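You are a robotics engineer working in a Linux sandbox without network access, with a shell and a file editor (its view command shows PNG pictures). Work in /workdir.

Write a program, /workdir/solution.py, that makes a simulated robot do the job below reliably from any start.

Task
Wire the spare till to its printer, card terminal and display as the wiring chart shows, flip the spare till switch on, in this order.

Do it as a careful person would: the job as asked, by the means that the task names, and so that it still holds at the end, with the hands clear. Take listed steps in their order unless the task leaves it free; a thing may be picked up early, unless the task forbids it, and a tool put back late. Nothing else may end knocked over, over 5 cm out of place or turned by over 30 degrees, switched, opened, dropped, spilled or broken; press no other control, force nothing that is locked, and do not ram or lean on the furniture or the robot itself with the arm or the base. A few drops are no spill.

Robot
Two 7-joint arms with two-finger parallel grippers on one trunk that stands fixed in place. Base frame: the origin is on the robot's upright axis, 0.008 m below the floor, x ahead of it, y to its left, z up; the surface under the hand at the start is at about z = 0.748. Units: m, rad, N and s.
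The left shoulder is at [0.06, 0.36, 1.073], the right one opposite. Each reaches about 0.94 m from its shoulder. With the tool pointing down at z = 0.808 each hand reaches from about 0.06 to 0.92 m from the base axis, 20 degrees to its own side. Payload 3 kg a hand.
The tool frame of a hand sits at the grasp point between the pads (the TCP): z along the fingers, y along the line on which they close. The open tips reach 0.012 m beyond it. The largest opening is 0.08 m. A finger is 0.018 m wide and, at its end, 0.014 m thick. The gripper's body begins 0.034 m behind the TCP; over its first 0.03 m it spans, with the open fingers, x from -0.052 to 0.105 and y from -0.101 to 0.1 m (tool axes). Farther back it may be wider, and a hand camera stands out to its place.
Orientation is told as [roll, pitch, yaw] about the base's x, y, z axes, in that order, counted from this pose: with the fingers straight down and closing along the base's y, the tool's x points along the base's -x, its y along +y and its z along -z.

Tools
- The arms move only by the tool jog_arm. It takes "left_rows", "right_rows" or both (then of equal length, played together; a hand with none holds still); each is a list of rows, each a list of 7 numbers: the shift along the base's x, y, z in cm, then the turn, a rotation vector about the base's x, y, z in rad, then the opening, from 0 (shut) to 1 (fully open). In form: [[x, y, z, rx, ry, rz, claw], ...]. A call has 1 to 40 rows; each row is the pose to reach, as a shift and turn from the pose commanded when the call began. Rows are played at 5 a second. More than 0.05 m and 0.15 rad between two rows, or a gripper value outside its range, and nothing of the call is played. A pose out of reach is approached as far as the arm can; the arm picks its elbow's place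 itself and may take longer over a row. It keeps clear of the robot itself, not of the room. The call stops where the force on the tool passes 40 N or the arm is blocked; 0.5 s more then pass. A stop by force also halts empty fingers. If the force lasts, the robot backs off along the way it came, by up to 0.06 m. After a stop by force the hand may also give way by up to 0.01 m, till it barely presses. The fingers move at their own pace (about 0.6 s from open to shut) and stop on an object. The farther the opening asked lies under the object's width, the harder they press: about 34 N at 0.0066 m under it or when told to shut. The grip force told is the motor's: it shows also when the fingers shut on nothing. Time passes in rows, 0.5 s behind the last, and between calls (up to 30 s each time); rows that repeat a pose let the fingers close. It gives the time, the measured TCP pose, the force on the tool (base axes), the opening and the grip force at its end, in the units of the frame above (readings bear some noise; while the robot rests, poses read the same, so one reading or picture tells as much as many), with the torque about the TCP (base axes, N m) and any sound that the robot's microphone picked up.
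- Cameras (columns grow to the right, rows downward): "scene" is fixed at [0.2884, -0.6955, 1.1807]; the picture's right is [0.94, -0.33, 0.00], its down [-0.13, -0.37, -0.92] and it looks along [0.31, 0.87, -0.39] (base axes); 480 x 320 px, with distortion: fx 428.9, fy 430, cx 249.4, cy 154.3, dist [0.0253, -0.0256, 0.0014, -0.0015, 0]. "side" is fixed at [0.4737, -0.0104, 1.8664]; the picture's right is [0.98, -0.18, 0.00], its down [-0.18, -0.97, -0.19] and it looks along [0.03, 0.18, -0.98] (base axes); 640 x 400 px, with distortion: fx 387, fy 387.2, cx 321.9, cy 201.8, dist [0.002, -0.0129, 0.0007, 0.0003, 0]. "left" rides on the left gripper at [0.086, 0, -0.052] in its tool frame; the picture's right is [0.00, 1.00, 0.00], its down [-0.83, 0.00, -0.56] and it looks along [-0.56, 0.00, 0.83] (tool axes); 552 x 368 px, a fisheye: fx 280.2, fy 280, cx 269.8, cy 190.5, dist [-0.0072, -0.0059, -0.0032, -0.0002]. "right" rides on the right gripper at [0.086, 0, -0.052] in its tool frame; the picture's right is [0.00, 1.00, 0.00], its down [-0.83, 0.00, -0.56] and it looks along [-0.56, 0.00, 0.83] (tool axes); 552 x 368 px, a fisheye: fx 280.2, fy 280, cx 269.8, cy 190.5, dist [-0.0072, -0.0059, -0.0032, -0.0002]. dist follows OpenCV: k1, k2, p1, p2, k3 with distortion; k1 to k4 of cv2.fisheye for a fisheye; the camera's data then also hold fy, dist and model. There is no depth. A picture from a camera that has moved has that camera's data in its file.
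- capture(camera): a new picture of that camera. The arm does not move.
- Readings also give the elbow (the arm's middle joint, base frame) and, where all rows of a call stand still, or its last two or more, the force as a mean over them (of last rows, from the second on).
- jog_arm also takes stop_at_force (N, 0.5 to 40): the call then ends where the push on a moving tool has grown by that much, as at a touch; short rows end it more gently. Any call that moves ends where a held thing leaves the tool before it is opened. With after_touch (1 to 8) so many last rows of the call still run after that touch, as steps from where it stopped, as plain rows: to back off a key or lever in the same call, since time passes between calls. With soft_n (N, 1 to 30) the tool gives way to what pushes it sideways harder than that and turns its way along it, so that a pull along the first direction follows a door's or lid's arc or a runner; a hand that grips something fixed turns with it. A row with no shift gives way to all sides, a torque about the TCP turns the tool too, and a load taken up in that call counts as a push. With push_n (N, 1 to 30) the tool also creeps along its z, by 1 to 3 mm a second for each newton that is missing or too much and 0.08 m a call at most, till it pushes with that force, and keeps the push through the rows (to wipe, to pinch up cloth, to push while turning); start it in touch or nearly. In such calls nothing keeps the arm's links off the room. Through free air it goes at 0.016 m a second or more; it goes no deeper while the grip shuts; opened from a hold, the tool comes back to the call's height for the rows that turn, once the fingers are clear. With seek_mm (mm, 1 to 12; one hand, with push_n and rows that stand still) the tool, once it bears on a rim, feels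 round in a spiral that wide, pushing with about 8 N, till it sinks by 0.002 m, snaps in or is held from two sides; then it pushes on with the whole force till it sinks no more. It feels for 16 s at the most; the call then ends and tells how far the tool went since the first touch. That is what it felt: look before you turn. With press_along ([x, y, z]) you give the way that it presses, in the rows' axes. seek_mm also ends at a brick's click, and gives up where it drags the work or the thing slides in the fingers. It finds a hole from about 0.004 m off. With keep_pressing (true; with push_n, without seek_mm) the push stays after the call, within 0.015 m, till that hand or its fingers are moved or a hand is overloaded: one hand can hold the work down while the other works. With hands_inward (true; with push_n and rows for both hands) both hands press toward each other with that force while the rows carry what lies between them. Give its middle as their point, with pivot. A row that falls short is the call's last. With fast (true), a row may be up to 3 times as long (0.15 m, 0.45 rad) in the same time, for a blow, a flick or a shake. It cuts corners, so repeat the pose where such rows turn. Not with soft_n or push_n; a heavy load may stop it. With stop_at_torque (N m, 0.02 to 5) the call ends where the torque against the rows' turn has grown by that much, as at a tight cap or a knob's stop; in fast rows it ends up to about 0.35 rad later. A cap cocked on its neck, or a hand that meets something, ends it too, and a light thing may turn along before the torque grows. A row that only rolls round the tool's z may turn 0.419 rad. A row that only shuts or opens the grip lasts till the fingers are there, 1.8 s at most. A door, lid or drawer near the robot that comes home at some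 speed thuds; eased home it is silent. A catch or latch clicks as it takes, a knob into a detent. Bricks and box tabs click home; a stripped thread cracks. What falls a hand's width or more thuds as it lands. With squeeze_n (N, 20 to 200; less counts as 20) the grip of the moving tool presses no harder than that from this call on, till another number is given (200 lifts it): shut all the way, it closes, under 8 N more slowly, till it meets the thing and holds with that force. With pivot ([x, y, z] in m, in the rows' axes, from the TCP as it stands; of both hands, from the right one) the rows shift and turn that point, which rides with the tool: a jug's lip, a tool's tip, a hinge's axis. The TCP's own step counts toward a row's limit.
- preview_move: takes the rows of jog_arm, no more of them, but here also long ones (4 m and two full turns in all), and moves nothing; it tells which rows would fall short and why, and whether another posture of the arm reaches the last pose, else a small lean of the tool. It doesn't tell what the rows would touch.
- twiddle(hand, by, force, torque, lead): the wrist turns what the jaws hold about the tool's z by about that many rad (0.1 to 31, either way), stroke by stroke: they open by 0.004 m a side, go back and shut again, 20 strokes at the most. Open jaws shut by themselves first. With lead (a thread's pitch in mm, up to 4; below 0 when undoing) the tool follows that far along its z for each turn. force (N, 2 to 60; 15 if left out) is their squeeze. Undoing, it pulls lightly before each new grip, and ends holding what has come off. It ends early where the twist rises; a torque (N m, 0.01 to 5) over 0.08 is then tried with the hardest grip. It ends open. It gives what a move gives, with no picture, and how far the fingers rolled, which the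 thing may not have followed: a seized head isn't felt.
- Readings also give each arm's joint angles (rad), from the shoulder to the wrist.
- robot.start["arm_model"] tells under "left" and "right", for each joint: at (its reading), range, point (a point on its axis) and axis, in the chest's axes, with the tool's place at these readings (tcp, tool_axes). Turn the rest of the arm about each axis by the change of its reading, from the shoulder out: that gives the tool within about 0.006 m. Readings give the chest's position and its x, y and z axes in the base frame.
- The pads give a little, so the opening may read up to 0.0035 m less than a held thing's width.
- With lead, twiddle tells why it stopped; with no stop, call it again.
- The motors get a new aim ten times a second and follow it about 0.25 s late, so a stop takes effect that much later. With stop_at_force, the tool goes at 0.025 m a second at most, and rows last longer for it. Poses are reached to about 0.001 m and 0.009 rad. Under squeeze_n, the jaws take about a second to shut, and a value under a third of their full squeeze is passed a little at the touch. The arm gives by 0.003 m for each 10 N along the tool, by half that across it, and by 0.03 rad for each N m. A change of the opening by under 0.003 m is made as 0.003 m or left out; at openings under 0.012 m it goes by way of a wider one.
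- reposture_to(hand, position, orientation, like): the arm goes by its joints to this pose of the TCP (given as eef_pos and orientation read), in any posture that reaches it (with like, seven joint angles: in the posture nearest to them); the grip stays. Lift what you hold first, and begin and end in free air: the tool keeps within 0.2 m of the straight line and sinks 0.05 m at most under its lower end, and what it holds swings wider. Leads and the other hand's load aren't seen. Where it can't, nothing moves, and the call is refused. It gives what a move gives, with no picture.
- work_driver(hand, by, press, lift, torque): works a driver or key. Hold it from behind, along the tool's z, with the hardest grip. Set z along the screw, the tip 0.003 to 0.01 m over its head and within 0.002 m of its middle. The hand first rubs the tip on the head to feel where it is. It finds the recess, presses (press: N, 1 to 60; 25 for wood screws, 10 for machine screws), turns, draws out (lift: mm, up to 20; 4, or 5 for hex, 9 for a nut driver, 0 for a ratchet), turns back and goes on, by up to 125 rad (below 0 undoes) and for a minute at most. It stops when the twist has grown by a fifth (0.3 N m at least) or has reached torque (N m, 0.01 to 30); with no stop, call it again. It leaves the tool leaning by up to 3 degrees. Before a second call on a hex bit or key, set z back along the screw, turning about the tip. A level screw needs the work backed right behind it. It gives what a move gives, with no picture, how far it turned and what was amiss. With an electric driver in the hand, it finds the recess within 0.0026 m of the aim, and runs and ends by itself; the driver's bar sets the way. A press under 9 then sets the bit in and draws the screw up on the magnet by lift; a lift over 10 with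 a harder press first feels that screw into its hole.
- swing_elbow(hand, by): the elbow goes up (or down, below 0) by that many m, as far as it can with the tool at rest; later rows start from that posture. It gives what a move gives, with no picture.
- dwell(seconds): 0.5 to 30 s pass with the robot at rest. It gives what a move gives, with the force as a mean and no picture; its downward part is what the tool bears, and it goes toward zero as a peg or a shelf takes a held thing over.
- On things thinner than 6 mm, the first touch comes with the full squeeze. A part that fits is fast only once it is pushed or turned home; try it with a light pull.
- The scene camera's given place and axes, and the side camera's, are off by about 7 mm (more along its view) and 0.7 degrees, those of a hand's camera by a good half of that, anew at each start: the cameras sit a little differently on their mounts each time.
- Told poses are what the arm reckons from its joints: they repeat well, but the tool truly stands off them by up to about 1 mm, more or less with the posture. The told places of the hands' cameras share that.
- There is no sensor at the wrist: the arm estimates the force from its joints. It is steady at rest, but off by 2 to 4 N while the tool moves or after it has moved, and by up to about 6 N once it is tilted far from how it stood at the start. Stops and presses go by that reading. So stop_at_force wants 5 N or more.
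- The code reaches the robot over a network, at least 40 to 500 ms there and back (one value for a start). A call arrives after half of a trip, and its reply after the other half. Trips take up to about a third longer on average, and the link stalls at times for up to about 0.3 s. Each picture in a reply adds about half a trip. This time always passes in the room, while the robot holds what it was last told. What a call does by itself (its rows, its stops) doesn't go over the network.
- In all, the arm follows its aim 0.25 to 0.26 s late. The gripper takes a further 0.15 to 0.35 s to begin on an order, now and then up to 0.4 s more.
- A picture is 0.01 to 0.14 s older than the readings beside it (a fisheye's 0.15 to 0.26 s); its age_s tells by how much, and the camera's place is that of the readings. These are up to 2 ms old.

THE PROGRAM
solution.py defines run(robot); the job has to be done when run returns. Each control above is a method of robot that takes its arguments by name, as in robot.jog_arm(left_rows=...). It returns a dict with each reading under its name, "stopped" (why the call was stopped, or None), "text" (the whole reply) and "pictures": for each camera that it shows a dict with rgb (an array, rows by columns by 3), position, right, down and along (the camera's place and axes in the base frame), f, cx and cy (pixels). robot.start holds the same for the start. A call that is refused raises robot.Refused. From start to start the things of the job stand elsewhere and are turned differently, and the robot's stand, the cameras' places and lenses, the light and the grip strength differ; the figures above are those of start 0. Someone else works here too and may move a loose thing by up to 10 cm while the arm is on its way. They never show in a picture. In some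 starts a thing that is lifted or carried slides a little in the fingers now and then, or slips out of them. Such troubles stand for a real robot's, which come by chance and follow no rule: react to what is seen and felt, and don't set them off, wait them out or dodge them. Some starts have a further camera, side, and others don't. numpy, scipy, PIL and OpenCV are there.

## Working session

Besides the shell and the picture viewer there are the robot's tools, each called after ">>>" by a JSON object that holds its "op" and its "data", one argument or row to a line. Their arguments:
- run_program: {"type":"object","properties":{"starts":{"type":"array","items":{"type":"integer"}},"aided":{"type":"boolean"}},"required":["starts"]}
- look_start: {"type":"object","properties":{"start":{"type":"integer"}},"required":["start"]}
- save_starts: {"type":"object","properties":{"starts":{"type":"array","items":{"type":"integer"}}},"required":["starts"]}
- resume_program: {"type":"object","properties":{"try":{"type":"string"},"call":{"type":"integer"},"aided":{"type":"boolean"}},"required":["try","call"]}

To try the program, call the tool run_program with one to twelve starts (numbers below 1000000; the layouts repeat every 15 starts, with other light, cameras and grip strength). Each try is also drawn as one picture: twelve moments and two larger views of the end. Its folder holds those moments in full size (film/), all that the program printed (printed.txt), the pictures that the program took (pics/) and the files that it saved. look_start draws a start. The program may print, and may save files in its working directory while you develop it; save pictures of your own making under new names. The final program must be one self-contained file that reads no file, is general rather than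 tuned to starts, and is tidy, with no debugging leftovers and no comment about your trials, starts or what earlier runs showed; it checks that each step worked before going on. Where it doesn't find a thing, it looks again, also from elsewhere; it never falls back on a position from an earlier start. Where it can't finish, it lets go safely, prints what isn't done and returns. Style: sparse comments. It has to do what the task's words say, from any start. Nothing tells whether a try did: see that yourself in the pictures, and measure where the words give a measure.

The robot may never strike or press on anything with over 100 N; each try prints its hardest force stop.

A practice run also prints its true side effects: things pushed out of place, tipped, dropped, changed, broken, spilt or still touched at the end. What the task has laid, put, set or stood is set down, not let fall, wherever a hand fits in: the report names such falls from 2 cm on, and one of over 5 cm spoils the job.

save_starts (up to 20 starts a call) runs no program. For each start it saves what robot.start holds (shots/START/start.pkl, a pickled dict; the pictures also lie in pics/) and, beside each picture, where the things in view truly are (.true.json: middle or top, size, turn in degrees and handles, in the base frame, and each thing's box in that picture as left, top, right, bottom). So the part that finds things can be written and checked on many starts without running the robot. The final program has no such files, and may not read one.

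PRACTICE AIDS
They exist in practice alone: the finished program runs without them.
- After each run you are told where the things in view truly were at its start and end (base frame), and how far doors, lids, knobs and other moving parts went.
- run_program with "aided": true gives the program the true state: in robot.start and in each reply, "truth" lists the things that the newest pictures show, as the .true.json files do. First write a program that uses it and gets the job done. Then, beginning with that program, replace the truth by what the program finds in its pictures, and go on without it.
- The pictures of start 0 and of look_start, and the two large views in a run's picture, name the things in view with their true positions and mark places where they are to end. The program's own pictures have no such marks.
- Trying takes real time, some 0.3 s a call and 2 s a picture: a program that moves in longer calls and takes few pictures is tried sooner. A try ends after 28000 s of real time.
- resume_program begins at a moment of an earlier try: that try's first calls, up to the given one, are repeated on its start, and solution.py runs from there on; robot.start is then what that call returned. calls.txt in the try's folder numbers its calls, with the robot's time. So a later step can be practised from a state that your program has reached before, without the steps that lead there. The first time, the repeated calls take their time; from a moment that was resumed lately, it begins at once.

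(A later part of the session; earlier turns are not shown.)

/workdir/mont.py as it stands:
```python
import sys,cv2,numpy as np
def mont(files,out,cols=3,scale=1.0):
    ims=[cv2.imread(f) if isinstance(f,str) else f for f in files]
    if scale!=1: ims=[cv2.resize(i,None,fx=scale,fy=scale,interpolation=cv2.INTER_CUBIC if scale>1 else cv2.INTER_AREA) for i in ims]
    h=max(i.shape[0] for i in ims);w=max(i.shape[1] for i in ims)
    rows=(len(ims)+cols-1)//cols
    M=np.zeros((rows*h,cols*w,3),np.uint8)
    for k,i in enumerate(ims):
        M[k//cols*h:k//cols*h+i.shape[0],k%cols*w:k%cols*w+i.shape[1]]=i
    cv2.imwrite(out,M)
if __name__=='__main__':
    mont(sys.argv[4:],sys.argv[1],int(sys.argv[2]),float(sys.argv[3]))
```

```bash
cd /workdir; cut -c1-700 runs/007_start0/printed.txt | head -60; python3 - <<'E'
import pickle,cv2,numpy as np
from mont import mont
L=pickle.load(open('runs/007_start0/log.pkl','rb'))
ims=[np.ascontiguousarray(q['rgb'][::-1,::-1,::-1]) for q in L]
mont([ims[i] for i in (0,1,2,3,5,7)],'v/a.png',3,1.15)
E
```

```text
[ 0.8 -0.4  1.1] [] ['stopped', 'text', 'time', 'chest position', 'chest axes', 'truth', 'pictures']
{'stopped': None, 'text': 'right hand would fall short: row 2 (row 2: the arm is stretched; short by 0.299 m and 0.0 rad; no clear posture reaches the last pose from here)', 'right hand would fall short': 'row 2 (row 2: the arm is stretched; short by 0.299 m and 0.0 rad; no clear posture reaches the last pose from here)', 'pictures': {}}
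{'stopped': None, 'text': 'every row is in reach', 'every row is in reach': '', 'pictures': {}}
[ 401.8 -450.  1149.7]
body 0 [-17.7  20.2 -20.4] [-0.3  0.1  1. ] [-0.28, 0.15, -0.04]
body 0.25 [-11.3  20.  -20.7] [-1.5 -0.9 -0.6] [0.04, 0.25, -0.07]
sw 6.0 [ 0.5 -0.   5.6] [-1.7  0.6 -0.5] [] [-12.0]
sw 4.5 [0.5 0.3 4.1] [-1.7  0.2 -1.2] [] [-12.0]
sw 3.0 [0.6 0.3 2.6] [ 0.1 -1.3  1. ] [] [-11.9]
sw 1.5 [0.9 0.4 2.2] [-0.1 -1.2  2.8] [] [-10.3]
sw 0.0 [0.9 0.3 2. ] [ 1.1 -1.7  3.8] [] [-9.3]
sw -1.5 [0.8 0.4 0.5] [ 1.3 -1.9  3.5] [] [-3.7]
sw -3.0 [ 1.3  0.2 -1. ] [ 1.6 -0.9  2.9] [] [4.1]
sw -4.5 [ 1.8  0.2 -2.4] [ 2.8 -0.3  3.3] ['heard: click'] [10.9]
sw -6.0 [ 1.9  0.1 -2.6] [ 1.3 -0.2  4. ] [] [12.0]
sw -7.5 [ 1.8  0.2 -2.6] [ 3.1 -0.7  6.5] [] [12.0]
sw -9.0 [ 1.8  0.2 -2.6] [ 2.5 -0.4  8.1] [] [12.0]
sw -10.5 [ 1.8  0.2 -2.6] [ 1.2  0.2 11.1] [] [12.0]
sw -12.0 [ 1.8  0.2 -2.7] [-2.8  1.6 13.3] [] [12.0]
sw -13.5 [ 1.8  0.2 -2.7] [-0.8  1.  15.4] [] [12.0]
table [ 0.9 -0.3 -1.3] [-0.3 -1.   0.2] ["stopped in row 10 (left hand): the force on the tool changed by as much as was asked; the commanded pose now lies on the row's line, as far along as t"]
blue 0 0 (0, 0, 0) [-3.4  0.5 -0.1] [ 8.2  0.6 -0.4] [-3.3  0.9 -0.7] ['heard: snap', 'stopped in row 11 (left hand):']
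   out 0.0162 ['heard: pop']
blue 1.3 0 (0, 0, 0) [-3.3  0.1  0.2] [ 8.2 -0.6 -0. ] [-4.  -4.1 -3.2] ['heard: snap', 'stopped in row 11 (left hand):']
   out 0.0162 ['heard: pop']
blue -1.3 0 (0, 0, 0) [-3.2  0.4 -0. ] [ 8.1  1.5 -0.4] [-5.6  0.5  0.7] ['heard: snap', 'stopped in row 11 (left hand):']
   out 0.0162 ['heard: pop']
blue 0 1.3 (0, 0, 0) [-2.3 -0.7  0.5] [8.1 0.2 0. ] [-4.7  1.1 -0.8] ['heard: snap', 'stopped in row 11 (left hand):']
   out 0.0162 ['heard: pop']
blue 0 -1.3 (0, 0, 0) [-2.8 -0.4  0.6] [8.3 0.4 0.9] [-3.3 -1.8 -1.9] ['heard: snap', 'stopped in row 11 (left hand):']
   out 0.0162 ['heard: pop']
blue 2.2 0 (0, 0, 0) [-3.  -1.4 -0.7] [ 8.5 -1.4 -0.6] [-4.3 -2.2 -1.3] ['heard: snap', 'stopped in row 11 (left hand):']
   out 0.0162 ['heard: pop']
blue -2.2 0 (0, 0, 0) [-3.   0.3  0.1] [-0.3  0.6 -0.1] [-4.4 -1.8 -0.4] ['stopped in row 6 (left hand): ']
   out 0.0162 []
blue 0 2.2 (0, 0, 0) [-2.7  0.3  0.4] [-0.3  0.2 -0.1] [ 1.2  0.1 -2.5] ['stopped in row 7 (left hand): ']
   out 0.0162 []
blue 0 -2.2 (0, 0, 0) [-2.8 -0.   0.6] [8.7 0.3 1.5] [-4.7  1.4  1.3] ['heard: snap', 'stopped in row 11 (left hand):']
   out 0.0162 ['heard: pop']
blue 0 0 (0.1, 0, 0) [-2.3 -0.1 -0.9] [ 2.   0.2 -1.2] [-4.3 -0.5 -0.7] ['stopped in row 8 (left hand): ']
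   out 0.0162 []
blue 0 0 (0, 0.1, 0) [-2.8 -0.   0.5] [ 6.6  0.3 -1.2] [ 3.7  0.2 -5.4] ['stopped in row 9 (left hand): ']
   out 0.0162 []
blue 0 0 (0, 0, 0.1) [-3.9 -0.2  1.4] [6.6 0.7 1.6] [-4.3 -1.7 -1.5] ['stopped in row 11 (left hand):']
   out 0.0162 []
blue 0 3.5 (0, 0, 0) [-2.3 -1.5 -0.2] [ 8.5  0.3 -1.6] [-6.  -1.2 -2.5] ['heard: snap', 'stopped in row 11 (left hand):']
   out 0.0162 ['heard: pop']
table [ 0.7 -0.9 -1. ] [-0.5 -0.6  0.2] ["stopped in row 10 (left hand): the force on the tool changed by as much as was asked; the commanded pose now lies on the row's line, as far along as t"]
yellow 0 0 (0, 0, 0) [-3.7  0.2 -0.5] [13.2  0.  -0.2] [-3.9  1.6 -0.4] ['heard: snap', 'stopped in row 14 (left hand):']
   out 0.014 ['heard: pop']
yellow 1.3 0 (0, 0, 0) [-3.1 -0.8  0.3] [13.3 -1.1 -0.4] [-1.7 -2.7 -1.2] ['heard: snap', 'stopped in row 13 (left hand):']
   out 0.014 ['heard: pop']
yellow -1.3 0 (0, 0, 0) [-2.5  0.6  0.4] [13.3  1.3 -0. ] [-6.4  2.  -2. ] ['heard: snap', 'stopped in row 13 (left hand):']
   out 0.014 ['heard: pop']
yellow 0 1.3 (0, 0, 0) [-2.4 -0.8  0.3] [13.4 -0.1 -0.8] [-3.6 -0.  -3.8] ['heard: snap', 'stopped in row 13 (left hand):']
   out 0.014 ['heard: pop']
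yellow 0 -1.3 (0, 0, 0) [-2.7 -0.4  0.7] [13.3  0.   1.7] [-5.8  2.4  0.1] ['heard: snap', 'stopped in row 13 (left hand):']
   out 0.014 ['heard: pop']
yellow 2.2 0 (0, 0, 0) [-2.3 -0.6 -0.4] [13.3 -1.9 -0. ] [-2.8 -2.7 -1.3] ['heard: snap', 'stopped in row 14 (left hand):']
   out 0.014 ['heard: pop']
```

View /workdir/v/a.png

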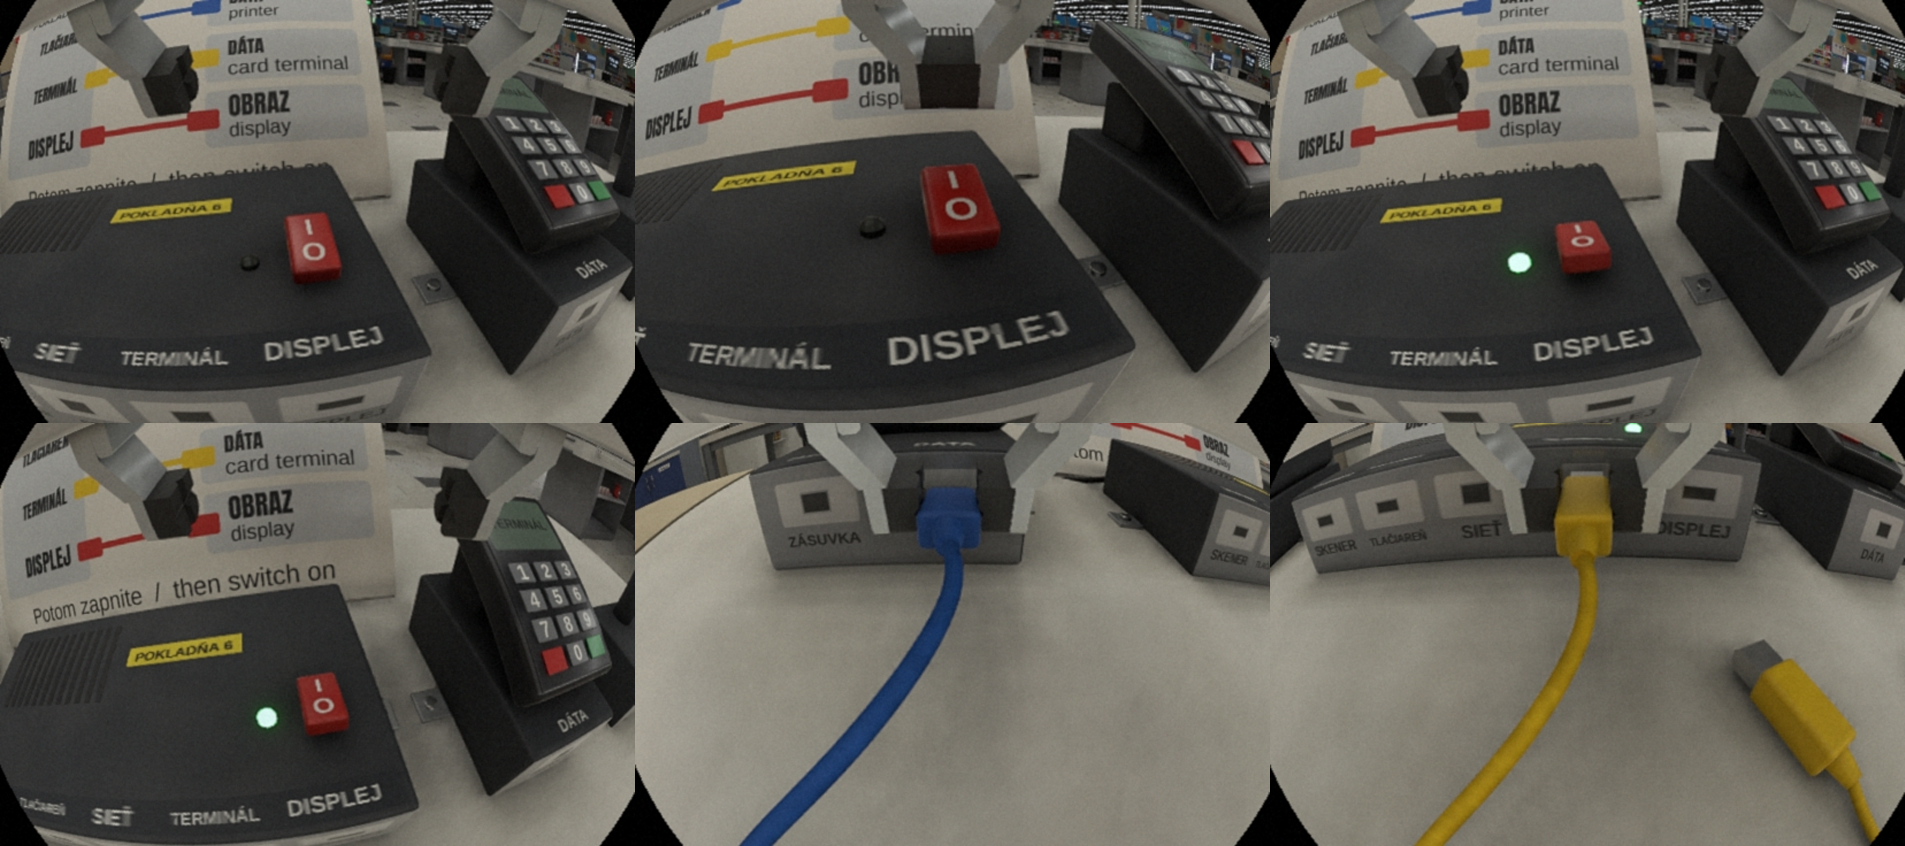

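```bash
cd /workdir && ls && cat base.py && cat vis0.py && cat mont.py
```

```text
ba0.py
ba1.py
ba2.py
base.py
g1.py
g2.py
mont.py
pics
runs
shots
solution.py
start0
v
vis0.py
import numpy as np, cv2, pickle
from scipy.spatial.transform import Rotation as Rot
DOWN = np.diag([-1.0, 1.0, -1.0])
def rot(yaw=0,tilt=0,roll=0):
    return Rot.from_euler('xyz',[roll,-tilt,yaw]).as_matrix()@DOWN
class Arm:
    def __init__(s,robot,side):
        s.robot,s.side=robot,side; s.read(robot.start); s.claw=1.0
        s.cp,s.cR=s.p.copy(),s.R.copy()
    def read(s,r):
        s.last=r
        s.p=np.array(r[s.side+'_eef_pos']); s.R=Rot.from_euler('xyz',r[s.side+'_orientation']).as_matrix()@DOWN
        s.f=np.array(r[s.side+'_wrist_force']); s.w=r[s.side+'_gripper_width']
        return r
    def go(s,p=None,R=None,claw=None,step=0.04,astep=0.12,hold=0,**kw):
        p=s.cp if p is None else np.array(p,float); R=s.cR if R is None else R
        if claw is not None: s.claw=claw
        d=p-s.cp; rv=Rot.from_matrix(R@s.cR.T).as_rotvec()
        n=int(max(1,np.ceil(np.linalg.norm(d)/step),np.ceil(np.linalg.norm(rv)/astep)))
        rows=[[*(d*100*k/n),*(rv*k/n),s.claw] for k in range(1,n+1)]
        rows+=[rows[-1]]*hold
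        r=s.read(s.robot.jog_arm(**{s.side+'_rows':[[float(x) for x in w] for w in rows]},**kw))
        if r['stopped']: s.cp,s.cR=s.p.copy(),s.R.copy(); print('STOP',r['stopped'])
        else: s.cp,s.cR=p,R
        return r
    def pic(s):
        r=s.robot.capture(camera=s.side); s.cap=r
        q=dict(r['pictures'][s.side]); q['p']=s.p.copy(); q['R']=s.R.copy(); q['side']=s.side; q['w']=s.w; q['truth']=r.get('truth')
        LOG.append(q)
        return q
LOG=[]
import numpy as np, cv2
from scipy.spatial.transform import Rotation as Rot
from scipy.optimize import least_squares
from scipy import ndimage as ndi
class View:
    def __init__(s,q,corr=np.zeros(6)):
        s.q=q; s.rgb=np.asarray(q['rgb']); s.f=np.array([q['f'],q['fy']]); s.c=np.array([q['cx'],q['cy']]); s.k=np.array(q['dist'])
        s.pos0=np.array(q['position']); s.A0=Rot.from_matrix(np.array([q['right'],q['down'],q['along']]).T).as_matrix()
        s.gray=s.rgb.astype(np.float32).mean(2)
        s.set(corr)
    def set(s,corr):
        s.pos=s.pos0+s.A0@corr[:3]; s.A=s.A0@Rot.from_rotvec(corr[3:]).as_matrix()
    def lens(s,X):
        r=np.hypot(X[...,0],X[...,1])+1e-12; t=np.arctan2(r,X[...,2]); t2=np.minimum(t*t,2)
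        d=t*(1+t2*(s.k[0]+t2*(s.k[1]+t2*(s.k[2]+t2*s.k[3]))))
        return X[...,:2]*(d/r)[...,None]*s.f+s.c
    def project(s,P): return s.lens((np.asarray(P)-s.pos)@s.A)
    def unlens(s,uv):
        m=(np.asarray(uv,float)-s.c)/s.f; d=np.linalg.norm(m,axis=-1)+1e-12; t=d.copy()
        for _ in range(6):
            t2=t*t; t=d/(1+t2*(s.k[0]+t2*(s.k[1]+t2*(s.k[2]+t2*s.k[3]))))
        return np.concatenate([m*(np.sin(t)/d)[...,None],np.cos(t)[...,None]],-1)
    def ray(s,uv): return s.unlens(uv)@s.A.T
    def onz(s,uv,z):
        d=s.ray(uv); return s.pos+d*((z-s.pos[2])/d[...,2])[...,None]
    def sample(s,P,img=None):
        uv=s.project(P).astype(np.float32)
        return cv2.remap(s.rgb if img is None else img,uv[...,0],uv[...,1],cv2.INTER_LINEAR)
def holes(v):
    g=cv2.GaussianBlur(v.gray,(0,0),0.7)
    bg=cv2.morphologyEx(g,cv2.MORPH_CLOSE,np.ones((31,31),np.uint8))
    n,lab,st,cen=cv2.connectedComponentsWithStats((g<0.62*bg).astype(np.uint8))
    out=[]
    for i in range(1,n):
        x,y,w,h,a=st[i]
        if a<15 or a>1500 or x<6 or y<6 or x+w>546 or y+h>362: continue
        m=(lab[y-6:y+h+6,x-6:x+w+6]==i).astype(np.uint8); gg=g[y-6:y+h+6,x-6:x+w+6]
        d=ndi.distance_transform_edt(1-m); ring=gg[(d>2)&(d<=4)]
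        r=cv2.minAreaRect(np.argwhere(m)[:,::-1].astype(np.float32))
        if a/((r[1][0]+1)*(r[1][1]+1))<0.7 or ring.std()>0.08*ring.mean() or gg[m>0].min()>0.5*ring.mean(): continue
        c=v.rgb[y-6:y+h+6,x-6:x+w+6][m>0].mean(0)
        if c.max()-c.min()>25: continue
        wt=np.clip((ring.mean()-gg)/(ring.mean()-np.median(gg[m>0])),0,1)*(d<=2)
        cy,cx=ndi.center_of_mass(wt); out.append((x-6+cx,y-6+cy))
    return np.array(out).reshape(-1,2)
import sys,cv2,numpy as np
def mont(files,out,cols=3,scale=1.0):
    ims=[cv2.imread(f) if isinstance(f,str) else f for f in files]
    if scale!=1: ims=[cv2.resize(i,None,fx=scale,fy=scale,interpolation=cv2.INTER_CUBIC if scale>1 else cv2.INTER_AREA) for i in ims]
    h=max(i.shape[0] for i in ims);w=max(i.shape[1] for i in ims)
    rows=(len(ims)+cols-1)//cols
    M=np.zeros((rows*h,cols*w,3),np.uint8)
    for k,i in enumerate(ims):
        M[k//cols*h:k//cols*h+i.shape[0],k%cols*w:k%cols*w+i.shape[1]]=i
    cv2.imwrite(out,M)
if __name__=='__main__':
    mont(sys.argv[4:],sys.argv[1],int(sys.argv[2]),float(sys.argv[3]))
```

```bash
cd /workdir && cat ba1.py && cat ba2.py && cat solution.py && nproc && python3 -c "import cv2,scipy,numpy;print(cv2.__version__,scipy.__version__,numpy.__version__)"
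```

```text
import pickle,glob
from vis0 import *
from mont import mont
np.set_printoptions(precision=2,suppress=True,linewidth=170)
B=pickle.load(open('v/ba0.pkl','rb'))
def edge(img,uv,n,reach):
    t=np.arange(-reach-1,reach+1.01,0.25)
    P=uv[:,None]+n[:,None]*t[None,:,None]
    pr=ndi.map_coordinates(img,[P[...,1],P[...,0]],order=1,mode='nearest')
    g=ndi.gaussian_filter1d(pr,3,axis=1,order=1)[:,3:-3]; t=t[3:-3]
    k=g[:,1:-1].argmax(1)+1; i=np.arange(len(k))
    a,b,c=g[i,k-1],g[i,k],g[i,k+1]
    return t[k]+0.25*np.clip(0.5*(a-c)/(a-2*b+c-1e-9),-1,1),b*4
# outline in the flipped zoom of start 0 (left hand)
Z=np.array([(622,488),(490,503),(425,340),(520,212),(620,192),(638,265)])/5+[40,0]
U0=np.array([551.5,367.5])-Z
Z=np.array([(982,488),(1113,503),(1178,338),(1083,205),(982,190),(966,262)])
U1=np.array([551.5,367.5])-((Z-[800,0])/5+[350,0])
out={};ims=[]
for s in range(15):
    L=pickle.load(open(glob.glob(f'runs/00[45]_start{s}/log.pkl')[0],'rb'))
    for side,k in(('left',2),('right',10)):
        v=View(L[k]); assert L[k]['side']==side
        g=cv2.GaussianBlur(v.gray,(0,0),0.5)
        lab,n=ndi.label(cv2.morphologyEx((v.rgb.max(2)<0.45*np.median(g)).astype(np.uint8),cv2.MORPH_OPEN,np.ones((5,5))))
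        im=cv2.resize(v.rgb[:,:,::-1],None,fx=2,fy=2,interpolation=cv2.INTER_CUBIC)
        res=[]
        for U in(U0,U1):
            cs=np.array(ndi.center_of_mass(lab>0,lab,range(1,n+1)))[:,::-1]
            c0=U.mean(0); c=cs[np.linalg.norm(cs-c0,axis=1).argmin()]
            Q=U+(c-c0)+[0,3]
            for reach in(6,3,2):
                lines=[];pts=[]
                for a,b in zip(Q[:-1],Q[1:]):
                    uv=a+(b-a)*np.linspace(0.25,0.75,7)[:,None]; n_=np.array([-(b-a)[1],(b-a)[0]]); n_/=np.linalg.norm(n_)
                    if n_@(a-c)<0:n_=-n_
                    d,_=edge(g,uv,np.tile(n_,(7,1)),reach); e=uv+d[:,None]*n_
                    if reach==6: e=uv+np.median(d)*n_
                    l=cv2.fitLine(e.astype(np.float32),cv2.DIST_HUBER,0.3,0.01,0.01).ravel(); lines.append([-l[1],l[0],l[1]*l[2]-l[0]*l[3]]); pts.append(e)
                lines=np.array(lines); X=np.cross(lines[:-1],lines[1:]); X=X[:,:2]/X[:,2:]
                pj=lambda p,l:p-(l[:2]@p+l[2])*l[:2]
                Q=np.vstack([pj(Q[0]+X[0]-Q[1],lines[0]),X,pj(Q[-1]+X[-1]-Q[-2],lines[-1])])
            res.append((Q,np.array(pts)))
            for q in Q: cv2.circle(im,tuple((q*2+0.5).round().astype(int)),2,(0,0,255),-1)
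        out[s,side]=res
        ims.append(np.hstack([im[480:700,200:420],im[480:700,700:920]]))
mont(ims,'v/a.png',4)
pickle.dump(out,open('v/fing.pkl','wb'))
for k,(c,P,tz,sw) in B.items():
    if len(P)!=7: continue
    d=P[0]-P[-1]; d/=np.linalg.norm(d); n=np.array([d[1],-d[0],0]); ref=P[6] if k[1]=='left' else P[4]
    print(k,(P-P[3])@n*1e3,'yaw',round(-d[0],3),sw['axis'][0],'switch',(sw['pivot']-ref)@np.array([n,d,[0,0,1]]).T*1e3)
import pickle,glob
from vis0 import *
from scipy.sparse import lil_matrix
np.set_printoptions(precision=2,suppress=True,linewidth=170)
B=pickle.load(open('v/ba0.pkl','rb'));F=pickle.load(open('v/fing.pkl','rb'))
ROW=np.array([0.33,0.27,0.1,0.05,0,-0.05,-0.1,-0.23,-0.37])
Ls={s:pickle.load(open(glob.glob(f'runs/00[45]_start{s}/log.pkl')[0],'rb')) for s in range(15)}
for k in range(len(Ls[0])):
    m=np.array([L[k]['R'].T@(L[k]['position']-L[k]['p']) for L in Ls.values()])*1e3
    a=np.array([Rot.from_matrix(L[k]['R'].T@View(L[k]).A0).as_rotvec() for L in Ls.values()])*1e3
    print(k,Ls[0][k]['side'],m.mean(0),m.std(0),a.mean(0),a.std(0))
M={sd:np.median([q['R'].T@(q['position']-q['p']) for L in Ls.values() for q in L if q['side']==sd],0) for sd in('left','right')}
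RC=Rot.from_matrix([q['R'].T@View(q).A0 for L in Ls.values() for q in L]).mean().as_matrix(); print(M['left']*1e3,M['right']*1e3,RC*1e3)
def row(x): return x[:3]+ROW[:,None]*[-np.sin(x[3]),np.cos(x[3]),0]
D=[];X=[]
for (s,side),(c,P,tz,sw) in B.items():
    V=[View(q,c) for q in Ls[s] if q['side']==side and q['p'][2]<0.89]
    yaw=np.arctan2(-(P[0]-P[-1])[0],(P[0]-P[-1])[1]); x=np.r_[P[4] if side=='left' else P[2],yaw]
    ob=[]
    for v in V:
        h=holes(v); pr=v.project(row(x))
        if len(h)==0: continue
        d=np.linalg.norm(pr[:,None]-h[None],axis=2); j=np.where(d.min(1)<4)[0]; ob.append((v,j,h[d.argmin(1)[j]]))
    D.append((s,side,ob,np.array([F[s,side][0][0][1:5],F[s,side][1][0][1:5]]),tz)); X.append(np.r_[c,x])
def res1(d,x,pad,off,wz):
    s,side,ob,f,tz=d; r=[]
    for v,j,h in ob:
        v.set(x[:6]); r.append((v.project(row(x[6:])[j])-h).ravel())
    P=np.array([pad*[1,-1,1],pad])+off
    C=((P-M[side])@RC-x[:3])@Rot.from_rotvec(x[3:6]).as_matrix()
    r.append(2*(v.lens(C)-f).ravel()); r.append([wz*(x[8]-tz-0.036)*1e3])
    return np.concatenate(r)
pad=np.array([[9,50,12],[9,50,-6],[-9,50,-6],[-9,40,-6]])*1e-3
def res(z): return np.concatenate([res1(d,z[15+10*i:25+10*i],z[:12].reshape(4,3),z[12:15]*(1 if d[1]=='left' else -1),0.0) for i,d in enumerate(D)])
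z=np.r_[pad.ravel(),0,0,0,np.ravel(X)]
n=[len(res1(d,x,pad,0,0)) for d,x in zip(D,X)]; S=lil_matrix((sum(n),len(z))); o=0
for i,k in enumerate(n): S[o:o+k,:15]=1; S[o:o+k,15+10*i:25+10*i]=1; o+=k
from scipy.optimize._numdiff import approx_derivative
for it in range(14):
    r=res(z); J=approx_derivative(res,z,method='2-point',abs_step=1e-6,sparsity=S).toarray(); w=1/np.sqrt(1+(r/(3 if it<2 else 0.4))**2)
    z=z-np.linalg.lstsq(J*w[:,None],r*w,rcond=None)[0]
print(z[:12].reshape(4,3)*1e3,z[12:15]*1e3)
for i,d in enumerate(D):
    x=z[15+10*i:25+10*i]; r=res1(d,x,z[:12].reshape(4,3),z[12:15]*(1 if d[1]=='left' else -1),1)
    print(d[0],d[1],x[:6]*1e3,x[6:]*1e3,'dz',r[-1].round(2),'res',np.median(abs(r[:-17])).round(2),np.median(abs(r[-17:-1])/2).round(2))
pickle.dump({(d[0],d[1]):z[15+10*i:25+10*i] for i,d in enumerate(D)},open('v/ba2.pkl','wb'))
import numpy as np, cv2, pickle
from scipy.spatial.transform import Rotation as Rot
DOWN = np.diag([-1.0, 1.0, -1.0])
def rot(yaw=0,tilt=0,roll=0):
    return Rot.from_euler('xyz',[roll,-tilt,yaw]).as_matrix()@DOWN
class Arm:
    def __init__(s,robot,side):
        s.robot,s.side=robot,side; s.read(robot.start); s.claw=1.0
        s.cp,s.cR=s.p.copy(),s.R.copy()
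    def read(s,r):
        s.last=r
        s.p=np.array(r[s.side+'_eef_pos']); s.R=Rot.from_euler('xyz',r[s.side+'_orientation']).as_matrix()@DOWN
        s.f=np.array(r[s.side+'_wrist_force']); s.w=r[s.side+'_gripper_width']
        return r
    def go(s,p=None,R=None,claw=None,step=0.04,astep=0.12,hold=0,**kw):
        p=s.cp if p is None else np.array(p,float); R=s.cR if R is None else R
        if claw is not None: s.claw=claw
        d=p-s.cp; rv=Rot.from_matrix(R@s.cR.T).as_rotvec()
        n=int(max(1,np.ceil(np.linalg.norm(d)/step),np.ceil(np.linalg.norm(rv)/astep)))
        rows=[[*(d*100*k/n),*(rv*k/n),s.claw] for k in range(1,n+1)]
        rows+=[rows[-1]]*hold
        r=s.read(s.robot.jog_arm(**{s.side+'_rows':[[float(x) for x in w] for w in rows]},**kw))
        if r['stopped']: s.cp,s.cR=s.p.copy(),s.R.copy()
        else: s.cp,s.cR=p,R
        return r
    def pic(s):
        r=s.robot.capture(camera=s.side); s.cap=r
        q=dict(r['pictures'][s.side]); q['p']=s.p.copy(); q['R']=s.R.copy(); q['side']=s.side; q['w']=s.w; q['truth']=r.get('truth')
        LOG.append(q)
        return q
LOG=[]
np.set_printoptions(precision=1,suppress=True,linewidth=170)
DIM={'blue':(.017,.011,.009,.0005),'yellow':(.015,.013,.013,-.0015),'red':(.021,.012,.009,.0005)}
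def extra(r): return [l[:150] for l in r['text'].split('\n') if not l.startswith(('left','right','chest','time'))]
def run(robot):
    L,R=Arm(robot,'left'),Arm(robot,'right')
    o=np.array([.741,.1861,.7842]); yaw=.1058; tz=o[2]-.036
    Rr=Rot.from_euler('z',yaw).as_matrix(); n=Rr[:,0]; up=np.array([0,0,1.]); T=0.25
    r=R.go([0.95,-0.5,1.1],rot()); print(R.p,extra(r),[k for k in r if not k.startswith(('left','right'))])
    R.cp,R.cR=R.p,R.R
    r=robot.preview_move(right_rows=[[-30,0,0,0,0,0,1],[30,0,0,0,0,0,1]]); print({k:v for k,v in r.items() if k!='truth'})
    r=robot.preview_move(right_rows=[[-30,0,0,0,0,0,1]]); print({k:v for k,v in r.items() if k!='truth'})
    R.go([0.4,-0.45,1.15],rot()); print(R.p*1e3)
    A=L
    for t in(0,.25):
        A.go(o+Rr@[-.075,0.02,.06],rot(yaw,t),claw=0.3); A.go(o+Rr@[-.075,0.02,-.021])
        r=A.go(o+Rr@[-.008,0.02,-.021],step=.005,stop_at_force=7); print('body',t,(A.p-o)@Rr*1e3,A.f,r['left_moment'])
        A.go(o+Rr@[-.075,0.02,-.021]);A.go(o+Rr@[-.075,0.02,.06])
    s=o+Rr@[.055+.011,-.1,.031]
    Rs=rot(yaw-.2,.45); s=s-Rs@[.009,0,.012]
    A.go(s+up*.05-n*.02,Rs,claw=1,hold=1); A.pic()
    A.go(s+up*.02,claw=0,hold=2); A.pic()
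    for d in np.arange(.006,-.015,-.0015):
        r=A.go(s+up*d,hold=2); print('sw',round(d*1e3,1),(A.p-s)@Rr*1e3,A.f,extra(r),[t['now'] for t in r['truth'] if 'switch' in t['name']])
        if A.f[2]>26: break
    A.go(s+up*.02); A.go(s+up*.05-n*.02,Rs,claw=1,hold=1); A.pic()
    A.go(s+up*.07,rot(yaw-.2,.2),hold=1); A.pic()
    for col,y in[('blue',.27),('yellow',-.05)]:
        w,h,tip,off=DIM[col]
        A.go(o+Rr@[-.22,.2,.2],rot()); q=A.pic()
        t=sorted([t for t in q['truth'] if t['name']==col+' plug' and t['centre'][2]<tz+.02],key=lambda t:-t['centre'][1])[0]
        a=np.radians(t['yaw']+90); d=np.array([np.cos(a),np.sin(a),0])
        c=np.array(t['centre'])+d*off; c[2]=tz+h/2
        g=c-d*.004; g[2]=tz+.015
        A.go(g+up*.03,rot(a,T),claw=(w+.016)/.08,hold=1)
        r=A.go(g-up*.008,step=.004,stop_at_force=7); print('table',(A.p-g)*1e3,A.f,extra(r)); A.go(g+up*.01);A.go(g)
        A.go(claw=0,hold=2); A.go(g+up*.03,step=.01,hold=1)
        rel=Rr@Rot.from_euler('z',-a).apply(g-c)
        mouth=o+Rr@[0,y,0]
        for dy,dz,rv in[(0,0,(0,0,0)),(1.3,0,(0,0,0)),(-1.3,0,(0,0,0)),(0,1.3,(0,0,0)),(0,-1.3,(0,0,0)),(2.2,0,(0,0,0)),(-2.2,0,(0,0,0)),(0,2.2,(0,0,0)),(0,-2.2,(0,0,0)),(0,0,(.1,0,0)),(0,0,(0,.1,0)),(0,0,(0,0,.1)),(0,3.5,(0,0,0))]:
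            Q=Rr@Rot.from_rotvec(rv).as_matrix()@Rr.T
            touch=mouth+Rr@[0,dy*1e-3,dz*1e-3]+Q@(rel-n*(.017+tip))
            A.go(touch-n*.012,Q@rot(yaw,T),step=.015); A.go(touch-n*.003,hold=1); p0=(A.p-touch)@Rr*1e3
            r=A.go(touch+n*(tip+.012),step=.002,stop_at_force=26); print(col,dy,dz,rv,p0,(A.p-touch)@Rr*1e3,A.f@Rr,[e[:30] for e in extra(r)])
            r=A.go(touch-n*.012,step=.002); print('   out',A.w,extra(r))
        A.pic()
        A.go(g+up*.03,rot(a,T),step=.015); A.go(g); A.go(claw=.5); A.go(g+up*.05)
    pickle.dump(LOG,open('log.pkl','wb'))
2
4.12.0 1.16.1 2.3.5
```

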